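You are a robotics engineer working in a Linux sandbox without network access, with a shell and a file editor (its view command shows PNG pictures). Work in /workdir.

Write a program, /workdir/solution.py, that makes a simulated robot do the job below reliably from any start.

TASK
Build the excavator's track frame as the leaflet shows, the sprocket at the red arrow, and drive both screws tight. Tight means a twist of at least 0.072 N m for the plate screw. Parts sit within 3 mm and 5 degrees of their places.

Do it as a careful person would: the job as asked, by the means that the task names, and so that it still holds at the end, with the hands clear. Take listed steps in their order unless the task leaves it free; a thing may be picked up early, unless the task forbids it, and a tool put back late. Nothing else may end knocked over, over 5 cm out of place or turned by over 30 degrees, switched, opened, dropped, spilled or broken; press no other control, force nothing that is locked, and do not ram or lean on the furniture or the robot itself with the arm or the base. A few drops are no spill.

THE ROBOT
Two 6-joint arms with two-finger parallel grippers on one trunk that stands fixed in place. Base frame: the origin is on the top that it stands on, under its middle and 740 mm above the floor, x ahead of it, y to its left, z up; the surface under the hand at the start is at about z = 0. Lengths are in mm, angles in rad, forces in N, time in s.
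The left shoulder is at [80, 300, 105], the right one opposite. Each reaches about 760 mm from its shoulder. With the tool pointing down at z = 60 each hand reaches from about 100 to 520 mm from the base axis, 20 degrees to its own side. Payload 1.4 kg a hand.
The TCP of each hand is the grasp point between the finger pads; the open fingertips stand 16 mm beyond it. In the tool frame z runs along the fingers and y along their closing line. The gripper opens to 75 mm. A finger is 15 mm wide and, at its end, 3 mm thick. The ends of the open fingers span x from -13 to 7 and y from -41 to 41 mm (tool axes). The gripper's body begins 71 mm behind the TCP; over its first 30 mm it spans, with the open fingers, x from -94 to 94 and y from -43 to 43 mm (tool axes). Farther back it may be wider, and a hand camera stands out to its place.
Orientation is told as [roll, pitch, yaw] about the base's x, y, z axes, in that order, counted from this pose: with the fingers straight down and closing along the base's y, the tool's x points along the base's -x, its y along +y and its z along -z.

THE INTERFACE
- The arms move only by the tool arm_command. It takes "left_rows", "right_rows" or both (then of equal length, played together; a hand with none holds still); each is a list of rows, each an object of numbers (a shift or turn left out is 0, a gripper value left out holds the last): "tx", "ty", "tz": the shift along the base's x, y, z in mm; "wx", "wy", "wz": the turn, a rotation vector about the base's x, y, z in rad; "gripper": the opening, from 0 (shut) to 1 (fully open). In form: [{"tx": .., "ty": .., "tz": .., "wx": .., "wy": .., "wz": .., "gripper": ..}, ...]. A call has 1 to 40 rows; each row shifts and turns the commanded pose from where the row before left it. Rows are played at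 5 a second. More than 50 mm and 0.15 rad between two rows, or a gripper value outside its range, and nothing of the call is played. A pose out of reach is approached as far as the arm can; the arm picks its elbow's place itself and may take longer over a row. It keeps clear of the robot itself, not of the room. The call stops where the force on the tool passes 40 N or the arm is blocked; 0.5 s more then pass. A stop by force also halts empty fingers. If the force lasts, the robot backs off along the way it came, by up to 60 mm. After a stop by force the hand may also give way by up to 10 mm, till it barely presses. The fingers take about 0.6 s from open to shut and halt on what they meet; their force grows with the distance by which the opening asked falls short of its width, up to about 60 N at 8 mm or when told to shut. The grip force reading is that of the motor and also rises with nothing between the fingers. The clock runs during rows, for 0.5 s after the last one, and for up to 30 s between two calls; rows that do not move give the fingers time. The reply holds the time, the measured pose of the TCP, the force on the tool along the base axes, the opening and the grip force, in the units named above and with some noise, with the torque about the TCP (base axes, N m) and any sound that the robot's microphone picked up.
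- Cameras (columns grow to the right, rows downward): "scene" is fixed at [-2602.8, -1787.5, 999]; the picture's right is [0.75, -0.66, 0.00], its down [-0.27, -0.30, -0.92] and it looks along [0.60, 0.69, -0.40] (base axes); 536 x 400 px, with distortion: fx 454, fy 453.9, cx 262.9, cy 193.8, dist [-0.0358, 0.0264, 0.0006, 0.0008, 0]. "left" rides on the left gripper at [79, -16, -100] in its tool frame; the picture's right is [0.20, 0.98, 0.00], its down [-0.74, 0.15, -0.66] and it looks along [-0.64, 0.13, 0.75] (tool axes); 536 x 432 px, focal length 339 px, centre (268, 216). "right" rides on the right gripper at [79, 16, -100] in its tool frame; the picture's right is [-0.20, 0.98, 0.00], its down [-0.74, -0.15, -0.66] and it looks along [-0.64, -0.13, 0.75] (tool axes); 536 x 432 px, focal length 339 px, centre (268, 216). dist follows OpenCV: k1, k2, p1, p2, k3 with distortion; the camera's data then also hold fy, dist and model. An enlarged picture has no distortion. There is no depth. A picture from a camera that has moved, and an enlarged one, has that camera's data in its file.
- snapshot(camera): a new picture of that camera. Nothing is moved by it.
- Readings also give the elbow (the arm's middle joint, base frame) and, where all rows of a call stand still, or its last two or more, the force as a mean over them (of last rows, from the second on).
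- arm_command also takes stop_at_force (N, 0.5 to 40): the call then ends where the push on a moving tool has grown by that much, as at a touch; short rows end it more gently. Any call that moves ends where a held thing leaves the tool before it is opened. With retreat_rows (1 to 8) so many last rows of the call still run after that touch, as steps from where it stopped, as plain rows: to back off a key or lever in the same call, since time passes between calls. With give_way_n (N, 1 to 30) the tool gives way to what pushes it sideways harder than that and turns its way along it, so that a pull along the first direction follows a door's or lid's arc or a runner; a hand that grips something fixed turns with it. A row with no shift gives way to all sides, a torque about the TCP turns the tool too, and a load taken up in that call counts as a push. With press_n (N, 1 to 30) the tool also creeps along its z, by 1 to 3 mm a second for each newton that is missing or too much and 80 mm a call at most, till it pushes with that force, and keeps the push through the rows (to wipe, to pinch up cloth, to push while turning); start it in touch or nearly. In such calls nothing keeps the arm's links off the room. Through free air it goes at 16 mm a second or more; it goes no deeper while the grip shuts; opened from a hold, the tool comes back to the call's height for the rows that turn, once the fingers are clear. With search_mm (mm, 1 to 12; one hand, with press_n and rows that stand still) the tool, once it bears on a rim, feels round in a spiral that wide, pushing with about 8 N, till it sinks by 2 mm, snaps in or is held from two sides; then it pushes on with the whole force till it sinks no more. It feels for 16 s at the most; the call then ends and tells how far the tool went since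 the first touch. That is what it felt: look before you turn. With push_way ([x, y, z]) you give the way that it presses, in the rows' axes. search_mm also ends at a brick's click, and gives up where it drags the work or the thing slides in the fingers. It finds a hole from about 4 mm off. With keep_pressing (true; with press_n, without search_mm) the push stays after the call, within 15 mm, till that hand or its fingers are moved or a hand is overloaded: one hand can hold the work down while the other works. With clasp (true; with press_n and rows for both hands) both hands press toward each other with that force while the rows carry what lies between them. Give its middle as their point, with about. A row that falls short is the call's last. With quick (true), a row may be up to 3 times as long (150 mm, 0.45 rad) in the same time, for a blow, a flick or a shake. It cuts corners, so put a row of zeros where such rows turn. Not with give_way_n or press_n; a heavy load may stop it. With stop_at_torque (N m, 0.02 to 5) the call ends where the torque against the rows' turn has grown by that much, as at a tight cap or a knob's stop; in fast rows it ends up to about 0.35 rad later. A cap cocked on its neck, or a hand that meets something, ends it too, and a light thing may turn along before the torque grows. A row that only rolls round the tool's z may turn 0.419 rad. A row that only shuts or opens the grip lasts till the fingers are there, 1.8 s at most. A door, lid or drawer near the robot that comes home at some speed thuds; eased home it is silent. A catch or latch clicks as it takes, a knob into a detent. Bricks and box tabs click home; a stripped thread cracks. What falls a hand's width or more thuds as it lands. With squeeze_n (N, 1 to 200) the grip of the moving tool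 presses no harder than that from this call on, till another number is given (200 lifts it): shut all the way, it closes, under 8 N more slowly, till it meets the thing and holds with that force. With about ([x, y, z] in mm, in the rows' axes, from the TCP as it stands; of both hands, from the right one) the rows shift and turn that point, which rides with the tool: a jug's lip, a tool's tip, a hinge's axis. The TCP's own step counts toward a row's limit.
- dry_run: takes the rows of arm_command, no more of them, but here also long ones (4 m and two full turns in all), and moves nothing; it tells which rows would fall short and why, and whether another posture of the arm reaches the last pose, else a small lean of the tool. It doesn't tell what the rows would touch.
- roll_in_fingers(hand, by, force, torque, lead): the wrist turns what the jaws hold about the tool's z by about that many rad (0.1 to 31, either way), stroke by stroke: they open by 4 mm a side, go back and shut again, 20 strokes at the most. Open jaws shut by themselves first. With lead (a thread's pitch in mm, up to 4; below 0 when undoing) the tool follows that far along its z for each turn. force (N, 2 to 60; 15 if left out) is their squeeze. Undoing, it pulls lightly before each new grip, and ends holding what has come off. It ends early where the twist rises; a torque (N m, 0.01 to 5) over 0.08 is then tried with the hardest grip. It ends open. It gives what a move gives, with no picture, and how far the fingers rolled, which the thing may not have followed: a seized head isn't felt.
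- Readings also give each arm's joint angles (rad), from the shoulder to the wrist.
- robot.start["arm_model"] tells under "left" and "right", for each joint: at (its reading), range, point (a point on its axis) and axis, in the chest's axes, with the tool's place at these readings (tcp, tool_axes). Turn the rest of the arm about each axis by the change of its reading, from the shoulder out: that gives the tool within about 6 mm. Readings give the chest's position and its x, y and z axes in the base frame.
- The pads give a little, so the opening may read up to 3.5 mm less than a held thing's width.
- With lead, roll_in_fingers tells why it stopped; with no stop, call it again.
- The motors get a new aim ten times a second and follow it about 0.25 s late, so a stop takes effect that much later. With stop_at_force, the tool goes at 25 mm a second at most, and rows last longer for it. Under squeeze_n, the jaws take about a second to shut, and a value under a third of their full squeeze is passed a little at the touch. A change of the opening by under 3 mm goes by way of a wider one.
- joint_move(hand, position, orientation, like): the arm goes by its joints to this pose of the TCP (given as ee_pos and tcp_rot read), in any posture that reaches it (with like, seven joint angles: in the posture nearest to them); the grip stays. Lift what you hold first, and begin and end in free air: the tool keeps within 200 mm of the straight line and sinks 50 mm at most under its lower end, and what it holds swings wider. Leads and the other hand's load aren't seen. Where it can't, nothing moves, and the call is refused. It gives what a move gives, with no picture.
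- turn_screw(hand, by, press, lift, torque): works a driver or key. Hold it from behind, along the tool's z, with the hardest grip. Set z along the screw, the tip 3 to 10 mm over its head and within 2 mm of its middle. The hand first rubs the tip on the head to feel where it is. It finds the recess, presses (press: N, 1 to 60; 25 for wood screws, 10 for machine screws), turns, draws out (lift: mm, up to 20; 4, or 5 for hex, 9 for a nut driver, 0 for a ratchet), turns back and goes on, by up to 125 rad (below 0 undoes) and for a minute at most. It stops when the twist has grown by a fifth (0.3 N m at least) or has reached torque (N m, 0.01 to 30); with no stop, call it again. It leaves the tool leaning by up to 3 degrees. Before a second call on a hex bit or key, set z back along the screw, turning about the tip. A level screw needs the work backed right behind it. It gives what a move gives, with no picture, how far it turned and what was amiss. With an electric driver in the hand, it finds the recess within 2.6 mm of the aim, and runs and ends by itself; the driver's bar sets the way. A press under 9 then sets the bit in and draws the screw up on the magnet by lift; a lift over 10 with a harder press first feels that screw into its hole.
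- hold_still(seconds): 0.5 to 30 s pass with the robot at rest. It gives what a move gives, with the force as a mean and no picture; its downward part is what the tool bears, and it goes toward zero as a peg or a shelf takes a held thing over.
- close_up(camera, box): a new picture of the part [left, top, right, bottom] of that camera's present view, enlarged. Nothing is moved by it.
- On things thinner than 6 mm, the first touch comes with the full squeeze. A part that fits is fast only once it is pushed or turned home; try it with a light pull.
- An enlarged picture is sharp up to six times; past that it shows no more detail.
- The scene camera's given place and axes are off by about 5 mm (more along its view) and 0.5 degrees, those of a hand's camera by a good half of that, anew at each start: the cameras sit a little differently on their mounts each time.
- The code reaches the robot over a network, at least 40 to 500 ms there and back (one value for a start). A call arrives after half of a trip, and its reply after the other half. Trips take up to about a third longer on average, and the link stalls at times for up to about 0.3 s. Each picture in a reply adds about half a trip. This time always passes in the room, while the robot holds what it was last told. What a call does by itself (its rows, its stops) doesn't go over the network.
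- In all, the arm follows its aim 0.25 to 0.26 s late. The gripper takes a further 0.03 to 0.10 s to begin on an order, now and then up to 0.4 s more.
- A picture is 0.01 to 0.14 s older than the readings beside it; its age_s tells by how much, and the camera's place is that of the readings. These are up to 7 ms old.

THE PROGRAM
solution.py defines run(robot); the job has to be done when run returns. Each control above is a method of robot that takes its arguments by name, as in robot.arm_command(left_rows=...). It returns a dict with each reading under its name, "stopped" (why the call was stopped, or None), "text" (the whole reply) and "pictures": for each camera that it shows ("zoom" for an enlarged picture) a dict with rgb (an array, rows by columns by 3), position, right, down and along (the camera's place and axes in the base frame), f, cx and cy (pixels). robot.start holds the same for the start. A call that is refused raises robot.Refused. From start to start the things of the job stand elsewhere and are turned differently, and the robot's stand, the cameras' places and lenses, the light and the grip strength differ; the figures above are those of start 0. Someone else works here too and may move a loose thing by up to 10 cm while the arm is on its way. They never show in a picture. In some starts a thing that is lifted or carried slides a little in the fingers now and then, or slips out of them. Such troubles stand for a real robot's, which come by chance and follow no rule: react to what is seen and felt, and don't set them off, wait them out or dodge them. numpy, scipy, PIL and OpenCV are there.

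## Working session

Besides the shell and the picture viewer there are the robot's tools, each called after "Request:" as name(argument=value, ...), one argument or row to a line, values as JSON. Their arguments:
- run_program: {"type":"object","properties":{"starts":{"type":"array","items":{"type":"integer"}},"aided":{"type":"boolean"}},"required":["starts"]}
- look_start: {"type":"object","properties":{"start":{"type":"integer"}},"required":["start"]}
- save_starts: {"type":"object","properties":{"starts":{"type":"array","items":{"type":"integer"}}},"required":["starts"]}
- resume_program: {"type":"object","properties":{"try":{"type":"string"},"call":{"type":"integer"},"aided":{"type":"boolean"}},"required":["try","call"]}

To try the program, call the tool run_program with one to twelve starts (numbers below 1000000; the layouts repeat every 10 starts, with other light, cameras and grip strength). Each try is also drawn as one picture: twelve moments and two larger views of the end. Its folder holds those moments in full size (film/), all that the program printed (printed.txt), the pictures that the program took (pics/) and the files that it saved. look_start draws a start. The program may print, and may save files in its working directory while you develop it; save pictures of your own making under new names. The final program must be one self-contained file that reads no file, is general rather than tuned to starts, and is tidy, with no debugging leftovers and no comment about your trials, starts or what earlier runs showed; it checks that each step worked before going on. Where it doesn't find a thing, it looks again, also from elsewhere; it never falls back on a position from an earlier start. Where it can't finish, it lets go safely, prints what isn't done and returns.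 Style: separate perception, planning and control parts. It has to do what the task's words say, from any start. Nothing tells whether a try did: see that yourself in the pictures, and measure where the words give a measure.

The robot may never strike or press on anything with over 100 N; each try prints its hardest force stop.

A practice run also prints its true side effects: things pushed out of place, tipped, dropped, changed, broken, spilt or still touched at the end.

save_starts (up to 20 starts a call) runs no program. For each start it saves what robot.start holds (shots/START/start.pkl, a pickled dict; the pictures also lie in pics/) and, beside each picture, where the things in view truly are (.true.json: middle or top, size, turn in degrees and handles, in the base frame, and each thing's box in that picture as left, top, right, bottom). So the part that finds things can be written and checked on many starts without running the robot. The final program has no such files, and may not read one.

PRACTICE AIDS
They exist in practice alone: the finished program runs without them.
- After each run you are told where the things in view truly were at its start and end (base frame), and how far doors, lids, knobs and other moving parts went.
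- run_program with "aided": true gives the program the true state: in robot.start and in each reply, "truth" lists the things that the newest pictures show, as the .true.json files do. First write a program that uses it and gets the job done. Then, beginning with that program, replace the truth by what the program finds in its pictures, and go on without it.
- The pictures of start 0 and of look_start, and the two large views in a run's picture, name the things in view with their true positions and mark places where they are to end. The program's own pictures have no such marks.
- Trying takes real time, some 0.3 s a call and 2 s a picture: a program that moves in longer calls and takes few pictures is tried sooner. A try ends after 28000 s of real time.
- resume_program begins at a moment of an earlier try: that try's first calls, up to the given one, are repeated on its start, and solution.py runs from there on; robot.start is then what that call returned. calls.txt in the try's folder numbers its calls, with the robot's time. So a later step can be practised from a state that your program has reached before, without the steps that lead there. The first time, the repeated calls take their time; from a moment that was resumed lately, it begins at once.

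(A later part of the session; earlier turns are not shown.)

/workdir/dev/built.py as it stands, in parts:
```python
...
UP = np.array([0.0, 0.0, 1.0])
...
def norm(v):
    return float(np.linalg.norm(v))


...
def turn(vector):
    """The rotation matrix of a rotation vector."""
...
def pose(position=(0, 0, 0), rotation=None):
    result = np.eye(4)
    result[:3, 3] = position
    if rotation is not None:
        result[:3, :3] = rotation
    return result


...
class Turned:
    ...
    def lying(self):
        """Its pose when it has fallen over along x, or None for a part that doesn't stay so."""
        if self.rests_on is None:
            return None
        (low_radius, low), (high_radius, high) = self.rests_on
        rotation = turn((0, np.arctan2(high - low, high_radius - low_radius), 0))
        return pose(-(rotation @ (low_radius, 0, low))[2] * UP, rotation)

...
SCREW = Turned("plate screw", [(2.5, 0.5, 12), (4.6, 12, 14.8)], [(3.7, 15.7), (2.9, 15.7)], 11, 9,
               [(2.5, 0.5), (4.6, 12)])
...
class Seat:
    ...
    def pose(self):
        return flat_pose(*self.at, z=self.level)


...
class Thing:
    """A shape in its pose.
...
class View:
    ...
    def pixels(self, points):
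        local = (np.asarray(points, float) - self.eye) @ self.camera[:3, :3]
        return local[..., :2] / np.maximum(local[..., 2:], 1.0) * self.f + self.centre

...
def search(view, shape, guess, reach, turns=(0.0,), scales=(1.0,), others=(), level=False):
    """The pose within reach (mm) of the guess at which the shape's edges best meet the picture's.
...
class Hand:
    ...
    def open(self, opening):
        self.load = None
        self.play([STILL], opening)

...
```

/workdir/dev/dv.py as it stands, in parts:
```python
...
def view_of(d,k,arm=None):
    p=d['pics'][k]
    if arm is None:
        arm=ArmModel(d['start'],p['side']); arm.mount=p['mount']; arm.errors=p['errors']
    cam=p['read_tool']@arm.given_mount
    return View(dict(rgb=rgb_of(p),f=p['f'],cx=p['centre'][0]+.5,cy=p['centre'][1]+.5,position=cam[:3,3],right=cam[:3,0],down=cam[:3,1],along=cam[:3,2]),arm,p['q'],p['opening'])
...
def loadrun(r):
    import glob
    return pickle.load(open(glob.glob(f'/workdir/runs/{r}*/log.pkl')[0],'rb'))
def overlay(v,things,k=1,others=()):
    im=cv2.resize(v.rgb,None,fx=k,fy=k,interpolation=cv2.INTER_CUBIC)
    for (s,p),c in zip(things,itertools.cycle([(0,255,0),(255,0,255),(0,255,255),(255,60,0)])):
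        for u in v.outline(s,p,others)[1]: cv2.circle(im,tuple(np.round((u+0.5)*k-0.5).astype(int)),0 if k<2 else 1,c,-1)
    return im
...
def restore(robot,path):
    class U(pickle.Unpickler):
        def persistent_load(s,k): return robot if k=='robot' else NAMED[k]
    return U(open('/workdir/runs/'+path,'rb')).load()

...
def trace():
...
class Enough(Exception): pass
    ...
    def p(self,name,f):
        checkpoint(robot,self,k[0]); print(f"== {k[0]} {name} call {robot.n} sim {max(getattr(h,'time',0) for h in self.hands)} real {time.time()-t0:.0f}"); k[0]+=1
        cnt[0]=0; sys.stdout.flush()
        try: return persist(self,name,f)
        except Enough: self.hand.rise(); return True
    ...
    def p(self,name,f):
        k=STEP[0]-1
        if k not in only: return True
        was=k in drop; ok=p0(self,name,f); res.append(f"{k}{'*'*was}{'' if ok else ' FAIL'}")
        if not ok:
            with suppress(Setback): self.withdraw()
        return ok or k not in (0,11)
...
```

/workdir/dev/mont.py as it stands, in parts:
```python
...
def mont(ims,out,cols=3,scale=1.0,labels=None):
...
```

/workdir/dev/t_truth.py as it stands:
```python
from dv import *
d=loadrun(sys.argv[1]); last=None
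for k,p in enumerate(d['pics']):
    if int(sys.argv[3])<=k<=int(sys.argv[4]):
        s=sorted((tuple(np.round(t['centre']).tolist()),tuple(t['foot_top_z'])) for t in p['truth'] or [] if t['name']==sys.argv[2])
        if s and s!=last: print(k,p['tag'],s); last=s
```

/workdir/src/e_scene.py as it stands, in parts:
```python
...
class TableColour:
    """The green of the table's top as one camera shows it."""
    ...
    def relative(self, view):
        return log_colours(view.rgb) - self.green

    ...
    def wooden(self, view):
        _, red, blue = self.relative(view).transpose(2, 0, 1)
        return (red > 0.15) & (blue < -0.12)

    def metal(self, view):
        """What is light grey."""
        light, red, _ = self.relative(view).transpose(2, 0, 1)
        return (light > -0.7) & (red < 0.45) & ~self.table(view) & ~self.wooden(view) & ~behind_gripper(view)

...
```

Request:
run_program(
  starts=[0,1,3,9],
  aided=true,
)

```text
start 0: the program ran to its end; ended at 777 s after 793 calls; force stops 0; side effects: none; picture: runs/053_start0/film.png
truly, at the start (base frame, mm): track frame middle [248.0, -177.0, 18.0], turned -95.0 degrees; idler wheel middle [312.0, -535.0, 10.0], turned -172.0 degrees; side plate middle [435.0, -186.0, 16.0], turned -93.0 degrees; plate screw middle [510.0, -309.0, 8.0], turned 112.0 degrees; plate screw middle [495.0, -361.0, 8.0], turned 136.0 degrees; screw block middle [430.0, -395.0, 10.0], turned -90.0 degrees; plate rest middle [435.0, -186.0, 7.0], turned -93.0 degrees; track frame leaflet middle [638.0, -263.0, 133.0], turned -92.0 degrees; electric cross screwdriver middle [470.0, -529.0, 159.0], turned -93.0 degrees; tool block middle [468.0, -571.0, 35.0], turned -93.0 degrees; box of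 track bolts middle [700.0, 283.0, 29.0], turned -89.0 degrees; cross screwdriver middle [466.0, -612.0, 101.0], turned -93.0 degrees; box of shims middle [708.0, 147.0, 25.0], turned -88.0 degrees
truly, at the end (base frame, mm): track frame middle [248.0, -177.0, 18.0], turned -95.0 degrees; axle bush middle [339.0, -205.0, 12.0], turned -176.0 degrees; axle bush middle [353.0, -136.0, 12.0], turned -30.0 degrees; drive sprocket middle [256.0, -57.0, 15.0], turned -71.0 degrees; idler wheel middle [312.0, -535.0, 10.0], turned -172.0 degrees; track roller middle [309.0, -372.0, 12.0], turned -75.0 degrees; track roller middle [177.0, -330.0, 12.0], turned -150.0 degrees; carrier roller middle [298.0, -438.0, 12.0], turned 47.0 degrees; side plate middle [248.0, -177.0, 30.0], turned -95.0 degrees; plate screw middle [261.0, -148.0, 34.0], turned -60.0 degrees; plate screw middle [324.0, -17.0, 3.0], turned 28.0 degrees; electric cross screwdriver middle [470.0, -529.0, 159.0], turned -93.0 degrees; way bar (green end pushed in: it drives in; red: o middle [465.0, -529.0, 108.0], slid to 5.0 (shut -5.0, open 5.0); cross screwdriver middle [466.0, -612.0, 101.0], turned -93.0 degrees; electric cross screwdriver shaft middle [470.0, -529.0, 55.0], turned to -0.0 degrees (shut 0.0, open 360.0); screw block middle [430.0, -395.0, 10.0], turned -90.0 degrees
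truly, parts that move: way bar (green end pushed in: it drives in; red: o slides from -5 (shut) to 5 (open) mm: 5 at the start, 5 to 5 on the way, 5 at the end; electric cross screwdriver shaft turns from 0 (shut) to 360 (open) degrees: -0 at the start, -0 to -0 on the way, -0 at the end
['0', '3*', '11', '12*', '13* FAIL']

start 1: the program ran to its end; ended at 1036 s after 994 calls; force stops 0; side effects: none; picture: runs/053_start1/film.png
truly, at the start (base frame, mm): track frame middle [286.0, -166.0, 18.0], turned -48.0 degrees; idler wheel middle [367.0, -391.0, 10.0], turned 122.0 degrees; track roller middle [502.0, -364.0, 12.0], turned -162.0 degrees; side plate middle [393.0, -31.0, 16.0], turned -55.0 degrees; plate screw middle [545.0, -101.0, 8.0], turned -57.0 degrees; plate screw middle [465.0, -228.0, 8.0], turned 77.0 degrees; box of shims middle [326.0, 393.0, 25.0], turned -43.0 degrees; screw block middle [513.0, -187.0, 10.0], turned -45.0 degrees; box of track bolts middle [225.0, 483.0, 29.0], turned -44.0 degrees; way bar (green end pushed in: it drives in; red: o middle [637.0, -254.0, 108.0], slid to 5.0 (shut -5.0, open 5.0); electric cross screwdriver middle [640.0, -250.0, 159.0], turned -28.0 degrees; electric cross screwdriver shaft middle [640.0, -249.0, 55.0], turned to -0.0 degrees (shut 0.0, open 360.0); tool block middle [677.0, -268.0, 35.0], turned -28.0 degrees; cross screwdriver middle [714.0, -287.0, 101.0], turned -28.0 degrees; track frame leaflet middle [571.0, 96.0, 133.0], turned -44.0 degrees
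truly, at the end (base frame, mm): track frame middle [286.0, -165.0, 18.0], turned -48.0 degrees; axle bush middle [273.0, -298.0, 12.0], turned 115.0 degrees; axle bush middle [250.0, -7.0, 12.0], turned 5.0 degrees; drive sprocket middle [138.0, 25.0, 10.0], turned -61.0 degrees; idler wheel middle [366.0, -256.0, 15.0], turned 86.0 degrees; track roller middle [186.0, -203.0, 12.0], turned 132.0 degrees; track roller middle [215.0, -345.0, 12.0], turned 167.0 degrees; carrier roller middle [240.0, 49.0, 12.0], turned -27.0 degrees; carrier roller middle [309.0, -92.0, 12.0], turned -160.0 degrees; side plate middle [286.0, -165.0, 30.0], turned -48.0 degrees; box of track bolts middle [225.0, 483.0, 29.0], turned -44.0 degrees; box of shims middle [326.0, 393.0, 25.0], turned -43.0 degrees
truly, parts that move: way bar (green end pushed in: it drives in; red: o slides from -5 (shut) to 5 (open) mm: 5 at the start, 5 to 5 on the way, 5 at the end; electric cross screwdriver shaft turns from 0 (shut) to 360 (open) degrees: -0 at the start, -0 to -0 on the way, -0 at the end
['0', '4*', '11', '12*', '13* FAIL']

start 3: the program ran to its end; ended at 1040 s after 1291 calls; force stops 0; side effects: none; picture: runs/053_start3/film.png
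truly, at the start (base frame, mm): track frame middle [165.0, -121.0, 18.0], turned 178.0 degrees; axle bush middle [425.0, 212.0, 12.0], turned 149.0 degrees; idler wheel middle [245.0, -333.0, 10.0], turned -88.0 degrees; track roller middle [453.0, 110.0, 12.0], turned -39.0 degrees; side plate middle [443.0, -76.0, 16.0], turned -84.0 degrees; plate screw middle [482.0, -324.0, 20.0], turned -88.0 degrees; screw block middle [482.0, -304.0, 10.0], turned -88.0 degrees; way bar (green end pushed in: it drives in; red: o middle [502.0, -423.0, 108.0], slid to 5.0 (shut -5.0, open 5.0); electric cross screwdriver middle [506.0, -421.0, 159.0], turned -73.0 degrees; tool block middle [520.0, -461.0, 35.0], turned -73.0 degrees; cross screwdriver middle [532.0, -500.0, 101.0], turned -73.0 degrees; box of track bolts middle [700.0, 383.0, 29.0], turned -89.0 degrees; box of shims middle [708.0, 247.0, 25.0], turned -88.0 degrees; track frame leaflet middle [664.0, -97.0, 133.0], turned -86.0 degrees
truly, at the end (base frame, mm): track frame middle [167.0, -128.0, 18.0], turned 175.0 degrees; axle bush middle [300.0, -205.0, 12.0], turned 98.0 degrees; drive sprocket middle [306.0, 52.0, 10.0], turned -125.0 degrees; idler wheel middle [45.0, -116.0, 15.0], turned 86.0 degrees; track roller middle [383.0, -507.0, 12.0], turned -2.0 degrees; track roller middle [329.0, -263.0, 12.0], turned 39.0 degrees; carrier roller middle [204.0, -188.0, 12.0], turned 39.0 degrees; side plate middle [167.0, -128.0, 30.0], turned 175.0 degrees; plate screw middle [130.0, -135.0, 34.0], turned 64.0 degrees; plate screw middle [145.0, -128.0, 36.0], turned -46.0 degrees; electric cross screwdriver middle [506.0, -421.0, 159.0], turned -73.0 degrees; way bar (green end pushed in: it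 drives in; red: o middle [502.0, -423.0, 108.0], slid to 5.0 (shut -5.0, open 5.0); cross screwdriver middle [532.0, -500.0, 101.0], turned -73.0 degrees; electric cross screwdriver shaft middle [507.0, -421.0, 55.0], turned to -0.0 degrees (shut 0.0, open 360.0); tool block middle [520.0, -461.0, 35.0], turned -73.0 degrees; screw block middle [482.0, -303.0, 10.0], turned -88.0 degrees
truly, parts that move: way bar (green end pushed in: it drives in; red: o slides from -5 (shut) to 5 (open) mm: 5 at the start, 5 to 5 on the way, 5 at the end; electric cross screwdriver shaft turns from 0 (shut) to 360 (open) degrees: -0 at the start, -0 to -0 on the way, -0 at the end
['0', '4*', '11', '12* FAIL', '13* FAIL']

start 9: the program ran to its end; ended at 907 s after 1042 calls; force stops 1, the hardest at 40 N; side effects: none; picture: runs/053_start9/film.png
truly, at the start (base frame, mm): track frame middle [272.0, -118.0, 18.0], turned 125.0 degrees; idler wheel middle [240.0, -368.0, 10.0], turned 5.0 degrees; track roller middle [381.0, -311.0, 12.0], turned 87.0 degrees; carrier roller middle [526.0, -351.0, 12.0], turned -80.0 degrees; side plate middle [371.0, 8.0, 16.0], turned -47.0 degrees; plate screw middle [539.0, -103.0, 8.0], turned 75.0 degrees; box of shims middle [326.0, 393.0, 25.0], turned -43.0 degrees; screw block middle [513.0, -187.0, 10.0], turned -45.0 degrees; electric cross screwdriver middle [646.0, -293.0, 159.0], turned -15.0 degrees; box of track bolts middle [225.0, 483.0, 29.0], turned -44.0 degrees; electric cross screwdriver shaft middle [646.0, -293.0, 55.0], turned to -0.0 degrees (shut 0.0, open 360.0); tool block middle [687.0, -303.0, 35.0], turned -15.0 degrees; track frame leaflet middle [524.0, 92.0, 133.0],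 turned -43.0 degrees; cross screwdriver middle [727.0, -314.0, 101.0], turned -15.0 degrees
truly, at the end (base frame, mm): track frame middle [240.0, -143.0, 18.0], turned 105.0 degrees; axle bush middle [275.0, 9.0, 12.0], turned 159.0 degrees; axle bush middle [140.0, -159.0, 12.0], turned -46.0 degrees; idler wheel middle [198.0, -51.0, 15.0], turned 77.0 degrees; track roller middle [59.0, 174.0, 12.0], turned 118.0 degrees; track roller middle [381.0, -311.0, 12.0], turned 87.0 degrees; track roller middle [313.0, -408.0, 12.0], turned -117.0 degrees; carrier roller middle [34.0, -121.0, 12.0], turned -59.0 degrees; side plate middle [240.0, -143.0, 30.0], turned 105.0 degrees; plate screw middle [394.0, -253.0, 4.0], turned 101.0 degrees; plate screw middle [238.0, -175.0, 34.0], turned -69.0 degrees; box of track bolts middle [225.0, 483.0, 29.0], turned -44.0 degrees; box of shims middle [326.0, 393.0, 25.0], turned -43.0 degrees
truly, parts that move: electric cross screwdriver shaft turns from 0 (shut) to 360 (open) degrees: -0 at the start, -0 to -0 on the way, -0 at the end; way bar (green end pushed in: it drives in; red: o slides from -5 (shut) to 5 (open) mm: 5 at the start, 5 to 5 on the way, 5 at the end
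['0', '4* FAIL', '11', '12*', '13* FAIL']
```

```bash
cd /workdir; for s in 0 1 3 9; do echo "##### $s"; awk '/== 3 /{on=1} on' runs/053_start$s/trace.txt | grep -vE "none at|would_pass|learn|== (5|6|7|8|9|10) |fit_lying (track|side)|find_again" | awk '/== 11 /{skip=1} /== 12 /{skip=0} !skip' | sed -E 's/pick q \[[^]]*\] //; s/put q \[[^]]*\] //; s/ +/ /g; s/plate screw/screw/' | cut -c1-140 > /tmp/t$s.txt; wc -l /tmp/t$s.txt; done; awk '/== 12 /{on=1} on' /tmp/t0.txt;  awk '/== 12 /{on=1} on' /tmp/t1.txt
```

```text
##### 0
72 /tmp/t0.txt
##### 1
84 /tmp/t1.txt
##### 3
112 /tmp/t3.txt
##### 9
79 /tmp/t9.txt
== 12 setting screw 1 call 339 sim 364.4 real 456
 route DIRECT 17 right [ 494. -362. 7.] lies False yaw -113 gap 16 merit 18+17 tilt 0.00 gap 7 at [ 261. -151. 55.]
[87] fit_lying screw [ 494. -361.3 -2. ] lean 0.1 yaw 0.0 share 0.79 n 104
[88] fit_lying screw [ 493.3 -363.3 -3. ] lean 0.0 yaw 0.0 share 0.67 n 90
 lower left 0.1 miss [-0.4 -0.4 -0.1] F 0.0
 grip opening 7.7
 INJECTED DROP table screw [325. -92. 34.]
Setback in setting screw 1: the held thing left the tool
 ! right 414.1 None ['right hand out of reach, approached as far as the arm can: row 3 (row 3: joint 4 at its end (1 is at the shoulder); sh
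 route DIRECT 16 right [ 509. -310. 8.] lies False yaw -121 gap 16 merit 18+16 tilt 0.00 gap 6 at [ 260. -148. 56.]
[90] fit_lying screw [ 509. -310.6 -1.3] lean 0.2 yaw 0.1 share 0.84 n 111
[91] fit_lying screw [ 508.9 -310.4 -2.3] lean 0.2 yaw 0.1 share 0.74 n 99
 lower left 0.1 miss [-0. 0.7 -0.1] F 1.6
 grip opening 7.7
[92] fit_held screw moved [-0.6 0.2 -1.1] lean 1.5 share 0.76 n 56
[94] fit_held screw moved [ 0.1 0. -0.1] lean 0.1 share 0.72 n 53
[96] fit_held screw moved [-0. -0. -0.] lean 0.7 share 0.70 n 51
[98] fit_held screw moved [ 0.2 0. -0.3] lean 0.4 share 0.72 n 53
[100] fit_held screw moved [ 0.1 0. -0.2] lean 0.3 share 0.72 n 53
 lower left 4.0 miss [ 0.5 1. -4.6] F 15.4
[102] fit_held screw moved [ 2. 1.3 -1.6] lean 5.0 share 0.70 n 46
[103] fit_held screw moved [ 0.1 0. -0.2] lean 0.3 share 0.68 n 50
 lower left -0.8 miss [-0.5 -0.3 0.8] F 2.3
[105] fit_held screw moved [ 1.3 0.2 -0.6] lean 3.3 share 0.75 n 40
 fit_on_pin screw off [ 0.1 -0.2 0.3] lean 8.2 share 0.67 n 64
== 13 setting screw 2 call 503 sim 522.7 real 644
 prepare left
 route RELAY -1 right [ -63. -714. 4.] lies True yaw -99 gap 9 merit 13+7 tilt 0.30 gap 19 at [206. -13. 18.]
 route RELAY -1 right [ -63. -714. 4.] lies True yaw -99 gap 9 merit 13+7 tilt 0.30 gap 19 at [206. -13. 18.]
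[119] fit_fallen_screw screw [ -61.5 -694.2 2.4] lean 79.7 yaw -95.0 share 0.41 n 1684 head -95
Setback in setting screw 2: the screw isn't where it was seen
[121][122] fit_fallen_screw screw [ 483.1 -377.7 2.4] lean 79.7 yaw 158.0 share 0.92 n 48 head 158
 identify screw [ 483.1 -377.7 2.4] lean 79.7 yaw 158.0 ev 0.55
[123] fit_fallen_screw screw [ 419.1 -345.5 2.4] lean 79.7 yaw -25.0 share 0.74 n 355 head -25
[125] identify carrier roller [ 296.6 -438. -0.1] lean 0.3 yaw -0.0 ev 0.68
[127] fit_fallen_screw screw [ -62.1 -705.5 2.4] lean 79.7 yaw -99.0 share 0.76 n 1132 head -99
 identify screw [ -62.1 -705.5 2.4] lean 79.7 yaw -99.0 ev 0.45
[128] fit_fallen_screw screw [ 421. -344.2 2.4] lean 79.7 yaw 156.0 share 0.93 n 30 head 156
 route RELAY -2 right [ -63. -713. 4.] lies True yaw -99 gap 10 merit 10+7 tilt 0.60 gap 25 at [203. -11. 17.]
[130] fit_fallen_screw screw [ -64. -736.2 2.4] lean 79.7 yaw -91.0 share 0.40 n 906 head -91
Setback in setting screw 2: the screw isn't where it was seen
 route RELAY -5 right [ 476. -375. 4.] lies True yaw -22 gap -1 merit -9+4 tilt 0.60 gap 7 at [242. 18. 22.]
[132] fit_fallen_screw screw [ 470. -374.1 2.4] lean 79.7 yaw 124.0 share 0.06 n 1527 head 124
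Setback in setting screw 2: the screw isn't where it was seen
[139] fit_fallen_screw screw [323. -24. 2.4] lean 79.7 yaw 79.0 share 0.82 n 1286 head 79
 identify screw [323. -24. 2.4] lean 79.7 yaw 79.0 ev 0.49
 route DIRECT 7 left [324. -16. 4.] lies True yaw -101 gap 14 merit 8+7 tilt 0.80 gap 7 at [ 259. -207. 54.]
[141] fit_fallen_screw screw [321.9 -27.7 2.4] lean 79.7 yaw 73.0 share 0.45 n 1015 head 73
Setback in setting screw 2: the screw isn't where it was seen
UNDONE [] sim 776.8 real 959
== 12 setting screw 1 call 663 sim 721.8 real 919
 route DIRECT 18 right [ 465. -229. 7.] lies False yaw 40 gap 17 merit 20+17 tilt 0.00 gap 7 at [ 273. -136. 55.]
[178] fit_lying screw [ 465.6 -227.6 -1.6] lean 0.1 yaw -0.0 share 0.86 n 114
[179] fit_lying screw [ 466.1 -227.9 -1.9] lean 0.3 yaw 0.0 share 0.81 n 109
 lower left -0.9 miss [0.8 0.2 0.9] F 1.2
 grip opening 7.8
 INJECTED DROP table screw [213. 7. 40.]
Setback in setting screw 1: the held thing left the tool
 route DIRECT 11 right [ 545. -101. 7.] lies False yaw 22 gap 47 merit 15+10 tilt 0.45 gap 6 at [ 268. -140. 54.]
[181] fit_lying screw [ 544.5 -100.6 -1.7] lean 0.0 yaw 0.0 share 0.88 n 121
[182] fit_lying screw [ 546.2 -101.1 -0.8] lean 0.2 yaw 0.0 share 0.72 n 101
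 lower left -1.1 miss [-0.3 0.3 1.1] F 1.5
 grip opening 7.8
[183] fit_held screw moved [-0.6 -0.3 -1.3] lean 0.6 share 0.81 n 65
[185] fit_held screw moved [ 0.1 0. -0.1] lean 0.2 share 0.85 n 67
[187] fit_held screw moved [-0.8 -0.2 1.4] lean 0.4 share 0.84 n 66
 lower left 0.9 miss [-0.5 0.1 -1.4] F 11.4
[189] fit_held screw moved [-0.7 -0.2 0.7] lean 3.9 share 0.68 n 36
 fit_on_pin screw off [0.2 0.2 4.2] lean 6.8 share 0.58 n 62
== 13 setting screw 2 call 771 sim 827.5 real 1054
 route RELAY 1 right [-150. -219. 4.] lies True yaw 135 gap 5 merit 13+10 tilt 0.00 gap 21 at [200. 8. 18.]
[192] fit_fallen_screw screw [-170.8 -201.3 2.4] lean 79.7 yaw -55.0 share 0.61 n 1124 head -55
[193] fit_fallen_screw screw [-176.1 -202.4 2.4] lean 79.7 yaw -57.0 share 0.81 n 3073 head -57
 lower left -0.0 miss [-0.3 -0.4 0. ] F 2.3
 grip opening 0.0
Setback in setting screw 2: the fingers missed the screw
 route RELAY -4 right [-139. -229. 4.] lies True yaw 135 gap 8 merit 5+9 tilt 0.00 gap 19 at [304. -40. 18.]
[195] fit_fallen_screw screw [-153.1 -220.2 2.4] lean 79.7 yaw 141.0 share 0.54 n 1203 head 141
Setback in setting screw 2: the screw isn't where it was seen
[201] fit_fallen_screw screw [-148. -221.2 2.4] lean 79.7 yaw -45.0 share 0.84 n 456 head -45
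 identify screw [-148. -221.2 2.4] lean 79.7 yaw -45.0 ev 0.50
 shoving_route SHOVE 14 right [-143. -227. 4.] lies True yaw 145 gap 11 merit 13+17 tilt 0.30 gap 35 at [-108. -201. 20.]
 route SHOVE 14 right [-143. -227. 4.] lies True yaw 145 gap 11 merit 13+17 tilt 0.30 gap 35 at [-108. -201. 20.]
[202] fit_fallen_screw screw [-174.7 -216.6 2.4] lean 79.7 yaw -37.0 share 0.76 n 1249 head -37
[203] fit_fallen_screw screw [-170.5 -214.7 2.4] lean 79.7 yaw -29.0 share 0.36 n 3359 head -29
Setback in setting screw 2: the screw isn't where it was seen
[209] fit_fallen_screw screw [-128.5 -239.9 2.4] lean 79.7 yaw 137.0 share 0.84 n 449 head 137
 identify screw [-128.5 -239.9 2.4] lean 79.7 yaw 137.0 ev 0.50
 route RELAY -4 right [-134. -235. 4.] lies True yaw 137 gap 3 merit 5+10 tilt 0.30 gap 33 at [298. 36. 18.]
[210] fit_fallen_screw screw [-127. -246.4 2.4] lean 79.7 yaw 143.0 share 0.56 n 1543 head 143
[211] fit_fallen_screw screw [-121.4 -247.6 2.4] lean 79.7 yaw 135.0 share 0.06 n 3374 head 135
Setback in setting screw 2: the screw isn't where it was seen
UNDONE [] sim 1036.1 real 1283
```

```bash
cd /workdir; awk '/== 12 /{on=1} on' /tmp/t3.txt | grep -v "fit_held" | cut -c1-120;  awk '/== 12 /{on=1} on' /tmp/t9.txt | grep -v "fit_held"| cut -c1-120
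```

```text
== 12 setting screw 1 call 760 sim 600.0 real 873
 route DIRECT 17 right [ 512. -209. 7.] lies False yaw 131 gap 47 merit 18+17 tilt 0.00 gap 7 at [ 194. -132. 54.]
[124] fit_lying screw [ 511.3 -208.1 -1.6] lean 0.2 yaw 0.1 share 0.91 n 120
[125] fit_lying screw [ 511.1 -206.1 -1.5] lean 0.1 yaw 0.1 share 0.68 n 91
 lower left -0.5 miss [0.3 0.2 0.5] F 2.3
 grip opening 7.8
 INJECTED DROP table screw [212. -17. 38.]
Setback in setting screw 1: the held thing left the tool
 route DIRECT 16 right [ 483. -325. 20.] lies False yaw 72 gap 9 merit 16+16 tilt 0.00 gap 6 at [ 195. -133. 56.]
[127] fit_lying screw [ 483.3 -322.7 11.2] lean 0.1 yaw -0.0 share 0.66 n 87
[128] fit_lying screw [ 483.3 -322.4 10.3] lean 0.1 yaw -0.0 share 0.55 n 74
 lower left 0.0 miss [ 0.3 0.2 -0. ] F 1.2
 grip opening 7.8
 lower left -0.9 miss [-0.5 -0.2 0.9] F 0.8
 fit_on_pin screw off [-0.5 0.1 3.8] lean 6.5 share 0.55 n 59
Setback in setting screw 1: the screw doesn't stand in its hole
[146] fit_fallen_screw screw [200.5 15.3 2.4] lean 79.7 yaw -148.0 share 0.85 n 1079 head -148
 identify screw [200.5 15.3 2.4] lean 79.7 yaw -148.0 ev 0.51
[147] fit_fallen_screw screw [ -59.3 -211.6 2.4] lean 79.7 yaw -92.0 share 0.87 n 380 head -92
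 identify screw [ -59.3 -211.6 2.4] lean 79.7 yaw -92.0 ev 0.52
 route RELAY 4 right [194. 11. 4.] lies True yaw 32 gap 6 merit 5+11 tilt 0.80 gap 14 at [196. -32. 24.]
[148] fit_fallen_screw screw [200.5 15.3 2.4] lean 79.7 yaw -148.0 share 0.51 n 946 head -148
Setback in setting screw 1: the screw isn't where it was seen
 shoving_route none
 route none
[155] fit_fallen_screw screw [ 495. -279.1 2.4] lean 79.7 yaw -5.0 share 0.89 n 13 head -5
[157] identify carrier roller [ 204.5 -189. -0.1] lean 0.1 yaw 0.0 ev 0.78
[158] fit_fallen_screw screw [199.7 15.2 2.4] lean 79.7 yaw -146.0 share 0.83 n 999 head -146
 identify screw [199.7 15.2 2.4] lean 79.7 yaw -146.0 ev 0.50
[167] fit_fallen_screw screw [450.4 -98.8 2.4] lean 79.7 yaw 25.0 share 0.92 n 28 head 25
[168] fit_fallen_screw screw [674.6 357.4 2.4] lean 79.7 yaw -88.0 share 0.61 n 1205 head -88
[169] fit_fallen_screw screw [200. 13.9 2.4] lean 79.7 yaw -150.0 share 0.67 n 1147 head -150
[171][172] fit_fallen_screw screw [450.8 -37.8 2.4] lean 79.7 yaw 55.0 share 0.90 n 12 head 55
[174] fit_fallen_screw screw [557.6 92.8 2.4] lean 79.7 yaw 83.0 share 0.87 n 509 head 83
 identify screw [557.6 92.8 2.4] lean 79.7 yaw 83.0 ev 0.52
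[175] fit_fallen_screw screw [211.4 3.4 2.4] lean 79.7 yaw 140.0 share 0.92 n 28 head 140
 identify screw [211.4 3.4 2.4] lean 79.7 yaw 140.0 ev 0.55
 route RELAY -2 left [206. 8. 4.] lies True yaw -40 gap 2 merit -5+10 tilt 0.70 gap 15 at [142. -10. 23.]
[176] fit_fallen_screw screw [200. 1. 2.4] lean 79.7 yaw 130.0 share 0.53 n 1217 head 130
Setback in setting screw 1: the screw isn't where it was seen
== 13 setting screw 2 call 1111 sim 879.4 real 1232
 route DIRECT 2 left [193. 11. 4.] lies True yaw 34 gap 12 merit 8+1 tilt 0.60 gap 5 at [ 138. -124. 52.]
[177] fit_fallen_screw screw [200.2 17.7 2.4] lean 79.7 yaw -144.0 share 0.64 n 1091 head -144
[178] fit_fallen_screw screw [200.2 17.1 2.4] lean 79.7 yaw -148.0 share 0.49 n 2152 head -148
 lower left 0.3 miss [-1. -0.3 -0.3] F 9.7
 grip opening 7.8
 ! left 917.5 None ['left hand out of reach, approached as far as the arm can: row 4 (row 4: joint 4 at its end (1 is at
 INJECTED DROP plate screw [ 160. -113. 71.]
Setback in setting screw 2: the held thing left the tool
[188][189] fit_fallen_screw screw [173.4 -89.7 2.4] lean 79.7 yaw -49.0 share 0.94 n 1210 head -49
 fit_fallen_screw screw [162.5 -99.8 36.2] lean 79.7 yaw -47.0 share 0.84 n 1606 head -47
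 identify_stray screw [162.5 -99.8 36.2] lean 79.7 yaw -47.0 ev 0.50 floor 33.8 mid [ 168. -105. 38.]
 route DIRECT 8 right [ 168. -105. 38.] lies True yaw -47 gap 28 merit 9+8 tilt 0.80 gap 7 at [ 122. -136. 54.]
[190] fit_fallen_screw screw [165.1 -98.1 36.2] lean 79.7 yaw -55.0 share 0.81 n 1367 head -55
[191] fit_fallen_screw screw [164.5 -98.1 36.2] lean 79.7 yaw -53.0 share 0.81 n 3237 head -53
 lower left 1.1 miss [ 0.4 0.1 -1.5] F -1.1
 grip opening 7.8
 lower left 2.9 miss [-0.1 -0.1 -3. ] F 17.7
 fit_on_pin screw off [ 0.1 -0.2 4.5] lean 8.0 share 0.50 n 55
Setback in setting screw 2: the screw doesn't stand in its hole
Setback in setting screw 2: out of test time
UNDONE [] sim 1040.3 real 1447
== 12 setting screw 1 call 551 sim 536.4 real 752
 route DIRECT 12 right [ 541. -106. 7.] lies False yaw -98 gap 20 merit 14+12 tilt 0.30 gap 6 at [ 242. -172. 50.]
[143] fit_lying screw [ 538.9 -105. -1.8] lean 0.2 yaw 0.1 share 0.92 n 107
[144] fit_lying screw [ 538.3 -103.8 -1.8] lean 0.4 yaw 0.1 share 0.94 n 113
 lower left -0.0 miss [-0.7 -0.6 0. ] F 2.1
 grip opening 7.6
 ! right 578.0 None ['right hand out of reach, approached as far as the arm can: row 2 (row 2: joint 4 at its end (1 is 
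 INJECTED DROP table screw [ 394. -254. 52.]
Setback in setting screw 1: the held thing left the tool
 ! right 583.4 None ['right hand out of reach, approached as far as the arm can: row 2 (row 2: joint 4 at its end (1 is 
 route DIRECT 9 right [ 619. -170. 7.] lies False yaw 13 gap 25 merit 13+8 tilt 0.60 gap 7 at [ 229. -178. 53.]
[146] fit_lying screw [ 617. -168.6 -1.7] lean 0.2 yaw 0.1 share 0.84 n 116
[147] fit_lying screw [ 617.9 -168.5 -1.2] lean 0.0 yaw 0.1 share 0.79 n 110
 lower left -4.5 miss [0.9 0.1 4.5] F 0.2
 grip opening 7.9
 lower left -0.1 miss [-3.3 -1.5 0.1] F 5.3
Setback in setting screw 1: the screw isn't seen between the fingers
 lower left -0.8 miss [-1.6 -2.4 0.8] F 12.3
Setback in setting screw 1: the side plate isn't where it was
 fit_on_pin screw off [-0.1 0.2 2.9] lean 7.9 share 0.69 n 75
== 13 setting screw 2 call 735 sim 687.5 real 985
 prepare left
 shoving_route SHOVE -5 right [ 592. -323. 4.] lies True yaw -122 gap 1 merit -9+7 tilt 0.60 gap 8 at [ 555. -299. 18.]
 route SHOVE -5 right [ 592. -323. 4.] lies True yaw -122 gap 1 merit -9+7 tilt 0.60 gap 8 at [ 555. -299. 18.]
 route SHOVE -5 right [ 592. -323. 4.] lies True yaw -122 gap 1 merit -9+7 tilt 0.60 gap 8 at [ 555. -299. 18.]
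[179] fit_fallen_screw screw [ 584.3 -315.5 2.4] lean 79.7 yaw 117.0 share 0.08 n 1319 head 117
Setback in setting screw 2: the screw isn't where it was seen
[186] fit_fallen_screw screw [349. 80.7 2.4] lean 79.7 yaw -146.0 share 0.89 n 14 head -146
 identify screw [349. 80.7 2.4] lean 79.7 yaw -146.0 ev 0.53
[187] fit_fallen_screw screw [335. 70.9 2.4] lean 79.7 yaw 35.0 share 0.92 n 21 head 35
[188] identify axle bush [275.9 7.8 -0.4] lean 0.1 yaw 0.0 ev 0.63
[189] identify axle bush [ 140.1 -160.2 -0.7] lean 0.1 yaw -0.0 ev 0.79
[191] identify carrier roller [ 527.3 -353.5 0.1] lean 0.1 yaw 0.0 ev 0.72
[192] fit_fallen_screw screw [170.2 -58.5 2.4] lean 79.7 yaw 35.0 share 0.90 n 20 head 35
[193] fit_fallen_screw screw [466.7 16.2 2.4] lean 79.7 yaw 137.0 share 0.82 n 563 head 137
 identify screw [466.7 16.2 2.4] lean 79.7 yaw 137.0 ev 0.49
[194] fit_fallen_screw screw [458.9 23.7 2.4] lean 79.7 yaw 137.0 share 0.78 n 845 head 137
 identify screw [458.9 23.7 2.4] lean 79.7 yaw 137.0 ev 0.47
[196] fit_fallen_screw screw [ 399.5 -252.7 2.4] lean 79.7 yaw -163.0 share 0.85 n 1064 head -163
 identify screw [ 399.5 -252.7 2.4] lean 79.7 yaw -163.0 ev 0.51
 route RELAY 1 right [343. 76. 4.] lies True yaw 34 gap 4 merit 2+7 tilt 0.70 gap 9 at [213. 32. 23.]
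[197] fit_fallen_screw screw [375.8 112.1 2.4] lean 79.7 yaw -162.0 share 0.24 n 622 head -162
Setback in setting screw 2: the screw isn't where it was seen
 route RELAY 2 right [ 392. -255. 4.] lies True yaw 17 gap 10 merit 10+1 tilt 0.60 gap 5 at [193. 85. 22.]
[199] fit_fallen_screw screw [ 399.6 -252.3 2.4] lean 79.7 yaw -165.0 share 0.76 n 1154 head -165
[200] fit_fallen_screw screw [ 401.6 -251.3 2.4] lean 79.7 yaw -167.0 share 0.88 n 2041 head -167
 lower left 0.2 miss [ 0.2 0.1 -0.2] F 17.2
 ! right 858.5 stopped in row 1 (right hand): the force on the tool passed its limit at 40 N (the readings are from afte
Setback in setting screw 2: the right arm stopped: stopped in row 1 (right hand): the force on the tool passed its limit
 route RELAY -7 left [461. 21. 4.] lies True yaw -43 gap 1 merit -0+11 tilt 0.30 gap 24 at [129. -52. 18.]
[202] fit_fallen_screw screw [483.9 -0.8 2.4] lean 79.7 yaw 131.0 share 0.40 n 1005 head 131
Setback in setting screw 2: the screw isn't where it was seen
UNDONE [] sim 907.2 real 1246
```

```bash
cd /workdir/dev; cat > t_sc7.py <<'E'
from dv import *; from mont import mont
import re
ims=[];labs=[]
for a in sys.argv[1:]:
    n,ks=a.split(':'); run=f'053_start{n}'; d=loadrun(run); J=restore(None,f'{run}/ck_13.pkl'); T=open(f'/workdir/runs/{run}/trace.txt').read()
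    for k in map(int,ks.split(',')):
        v=view_of(d,k); h=J.hands[d['pics'][k]['side']=='left']; col=J.colours.get(h) or TableColour([view_of(d,j) for j,p in enumerate(d['pics']) if p['side']==h.side and p['tag']=='overlook'][:6])
        m=re.search(rf'\[{k}\] +fit_fallen_screw plate screw \[([^\]]*)\].*share (\S+).*head (\S+)',T)
        P=pose(np.array(m[1].split(),float),turn(np.radians(float(m[3]))*UP)@SCREW.lying[:3,:3]); c=v.pixels(Thing(SCREW,P).middle).round().astype(int); r=min(400,int(24*v.f/norm(P[:3,3]-v.eye)))+4
        for im in (overlay(v,[(SCREW,P)],1),np.dstack([col.metal(v)*255,col.wooden(v)*90,(col.relative(v)[...,0]<-0.7)*255]).astype(np.uint8)):
            im=cv2.copyMakeBorder(im,900,900,900,900,0,value=(60,60,60))[900+c[1]-r:900+c[1]+r,900+c[0]-r:900+c[0]+r]; ims.append(cv2.resize(im,(200,200))); labs.append(f'{n} {k} {m[2]}')
mont(ims,'/tmp/a.png',6,1,labs)
E
python t_sc7.py 0:119,122,127,128,139,141 1:192,193,201,209
```

```text
(no output)
```

View /tmp/a.png

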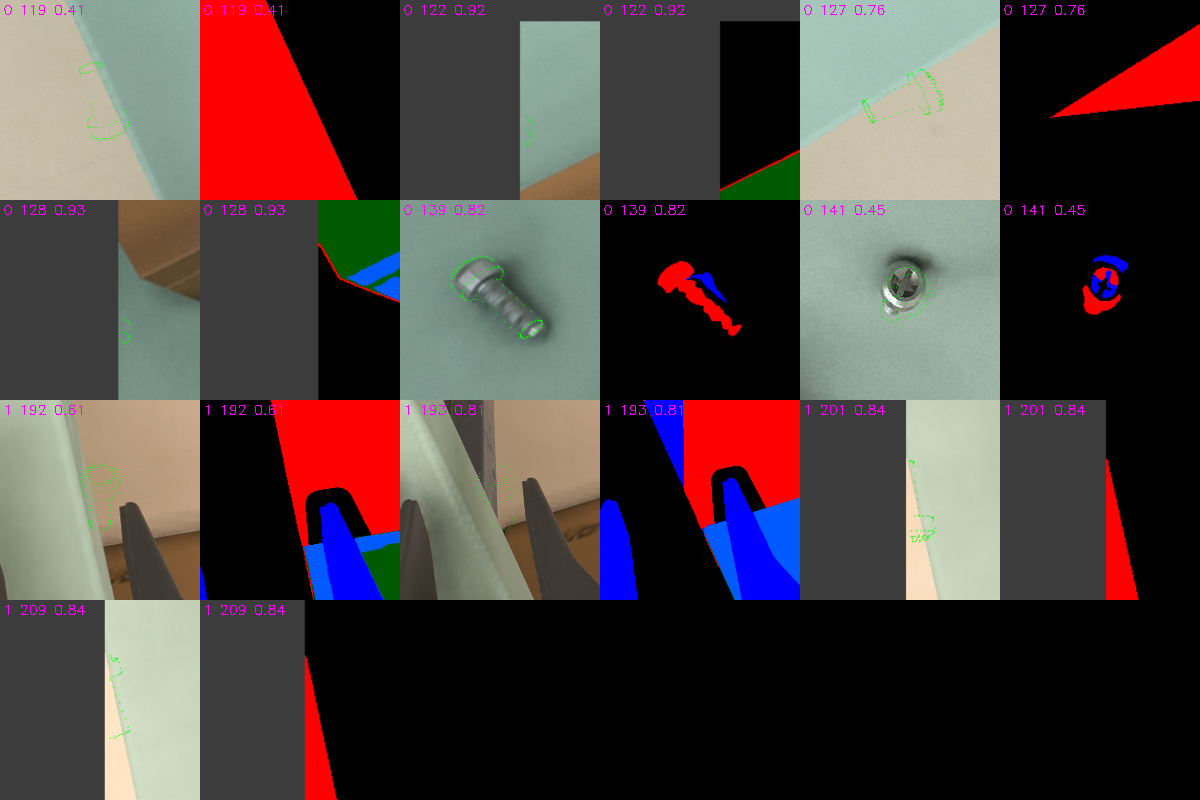

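```bash
cd /workdir; for r in 051 052 053; do echo $r; for f in runs/${r}_start*/trace.txt; do awk '/== 12 /{on=1} /== 14 /{on=0} on' $f | grep "fit_on_pin" | sed -E 's/.*off \[ *([^]]*)\] lean ([^ ]*) share ([^ ]*).*/\3(\2)/' | tr '\n' ' '; echo -n "| "; done; echo; done; awk '/== 12 /{on=1} on' runs/053_start3/trace.txt | grep -v "none at" | sed -n 14,42p | cut -c1-150; cd dev; python t_truth.py 053_start3 'plate screw' 126 200 | cut -c1-170
```

```text
051
0.76(0.9) 0.97(2.1) | 0.82(2.6) 0.79(2.7) | 0.15(2.3) 0.77(2.3) | 0.69(1.2) 0.63(0.7) | 0.82(2.2) 0.79(3.0) | 0.79(2.3) 0.77(2.5) | 0.71(1.0) 0.74(0.9) | 0.78(2.4) 0.78(2.9) | | 0.81(1.8) 0.79(2.0) | 0.67(0.4) 0.60(0.8) | 0.81(3.1) 0.83(2.3) | 
052
0.79(1.8) 0.72(2.5) | 0.76(1.1) 0.72(2.1) | 0.08(1.6) 0.07(1.9) 0.66(1.9) | 0.78(2.7) 0.81(2.5) | 0.78(2.8) | 0.80(2.0) 0.66(1.1) | 0.77(2.9) | | 0.79(2.4) 0.79(2.8) | 0.67(1.2) 0.75(2.4) | 
053
0.67(8.2) | 0.58(6.8) | 0.55(6.5) 0.50(8.0) | 0.69(7.9) | 
    grip opening 7.8
[129]    fit_held plate screw moved [ 0.8 -0.1 -1.6] lean 0.7 share 0.69 n 59
[130]    fit_lying side plate [ 164.7 -121.3   28.7] lean 9.4 yaw 177.9 share 0.83 n 209
[131]    fit_held plate screw moved [ 0.5  0.1 -0.7] lean 0.4 share 0.72 n 61
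[132]    fit_lying side plate [ 165.3 -121.6   28.5] lean 9.1 yaw 177.7 share 0.82 n 201
[133]    fit_held plate screw moved [ 0.3  0.1 -0.6] lean 0.2 share 0.66 n 56
[134]    fit_lying side plate [ 165.4 -121.9   28.8] lean 8.8 yaw 177.6 share 0.85 n 192
    lower left -0.9 miss [-0.5 -0.2  0.9] F 0.8
[135]    fit_held plate screw moved [ 2.1  0.8 -1.4] lean 4.5 share 0.80 n 47
[136][137]    fit_lying side plate [ 165.1 -121.5   28.7] lean 8.8 yaw 177.7 share 0.77 n 157
    fit_on_pin plate screw off [-0.5  0.1  3.8] lean 6.5 share 0.55 n 59
Setback in setting screw 1: the screw doesn't stand in its hole
[138]    find_again [ 165.9 -122.4   29.4] lean 9.3 yaw 177.6
[146]    fit_fallen_screw plate screw [200.5  15.3   2.4] lean 79.7 yaw -148.0 share 0.85 n 1079 head -148
    identify plate screw [200.5  15.3   2.4] lean 79.7 yaw -148.0 ev 0.51
[147]    fit_fallen_screw plate screw [ -59.3 -211.6    2.4] lean 79.7 yaw -92.0 share 0.87 n 380 head -92
    identify plate screw [ -59.3 -211.6    2.4] lean 79.7 yaw -92.0 ev 0.52
    route RELAY 4 right [194.  11.   4.] lies True pick q [ 1.37 -0.02  2.44  0.13  2.13  0.66] yaw 32 gap 6 merit 5+11 tilt 0.80 put q [ 1.49  0.45  
[148]    fit_fallen_screw plate screw [200.5  15.3   2.4] lean 79.7 yaw -148.0 share 0.51 n 946 head -148
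Setback in setting screw 1: the plate screw isn't where it was seen
[149]    find_again [ 165.9 -122.2   29.5] lean 9.4 yaw 177.6
    shoving_route none
    route none
[155]    fit_fallen_screw plate screw [ 495.  -279.1    2.4] lean 79.7 yaw -5.0 share 0.89 n 13 head -5
[157]    identify carrier roller [ 204.5 -189.    -0.1] lean 0.1 yaw 0.0 ev 0.78
[158]    fit_fallen_screw plate screw [199.7  15.2   2.4] lean 79.7 yaw -146.0 share 0.83 n 999 head -146
    identify plate screw [199.7  15.2   2.4] lean 79.7 yaw -146.0 ev 0.50
[167]    fit_fallen_screw plate screw [450.4 -98.8   2.4] lean 79.7 yaw 25.0 share 0.92 n 28 head 25
[168]    fit_fallen_screw plate screw [674.6 357.4   2.4] lean 79.7 yaw -88.0 share 0.61 n 1205 head -88
126 look_from [((194.0, 11.0, 4.0), (-4.0, 11.0))]
127 reach_for [((194.0, 11.0, 4.0), (-4.0, 11.0)), ((482.0, -324.0, 20.0), (12.0, 28.0))]
129 measure_load [((194.0, -126.0, 51.0), (43.0, 59.0)), ((194.0, 11.0, 4.0), (-4.0, 11.0))]
131 measure_load [((193.0, -126.0, 41.0), (33.0, 49.0)), ((194.0, 11.0, 4.0), (-4.0, 11.0))]
133 measure_load [((194.0, 11.0, 4.0), (-4.0, 11.0)), ((195.0, -130.0, 44.0), (36.0, 52.0))]
135 measure_load [((194.0, 11.0, 4.0), (-4.0, 11.0)), ((195.0, -133.0, 34.0), (26.0, 42.0))]
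179 look_from [((169.0, -106.0, 33.0), (26.0, 41.0)), ((195.0, -133.0, 34.0), (26.0, 42.0))]
192 measure_load [((131.0, -122.0, 49.0), (40.0, 58.0)), ((138.0, -115.0, 86.0), (78.0, 93.0))]
194 measure_load [((131.0, -125.0, 40.0), (32.0, 49.0)), ((146.0, -120.0, 75.0), (67.0, 83.0))]
196 measure_load [((128.0, -136.0, 44.0), (35.0, 52.0)), ((143.0, -129.0, 78.0), (70.0, 86.0))]
198 measure_load [((130.0, -134.0, 45.0), (37.0, 53.0)), ((145.0, -127.0, 79.0), (71.0, 88.0))]
200 measure_load [((129.0, -135.0, 41.0), (32.0, 49.0)), ((145.0, -127.0, 75.0), (67.0, 83.0))]
```

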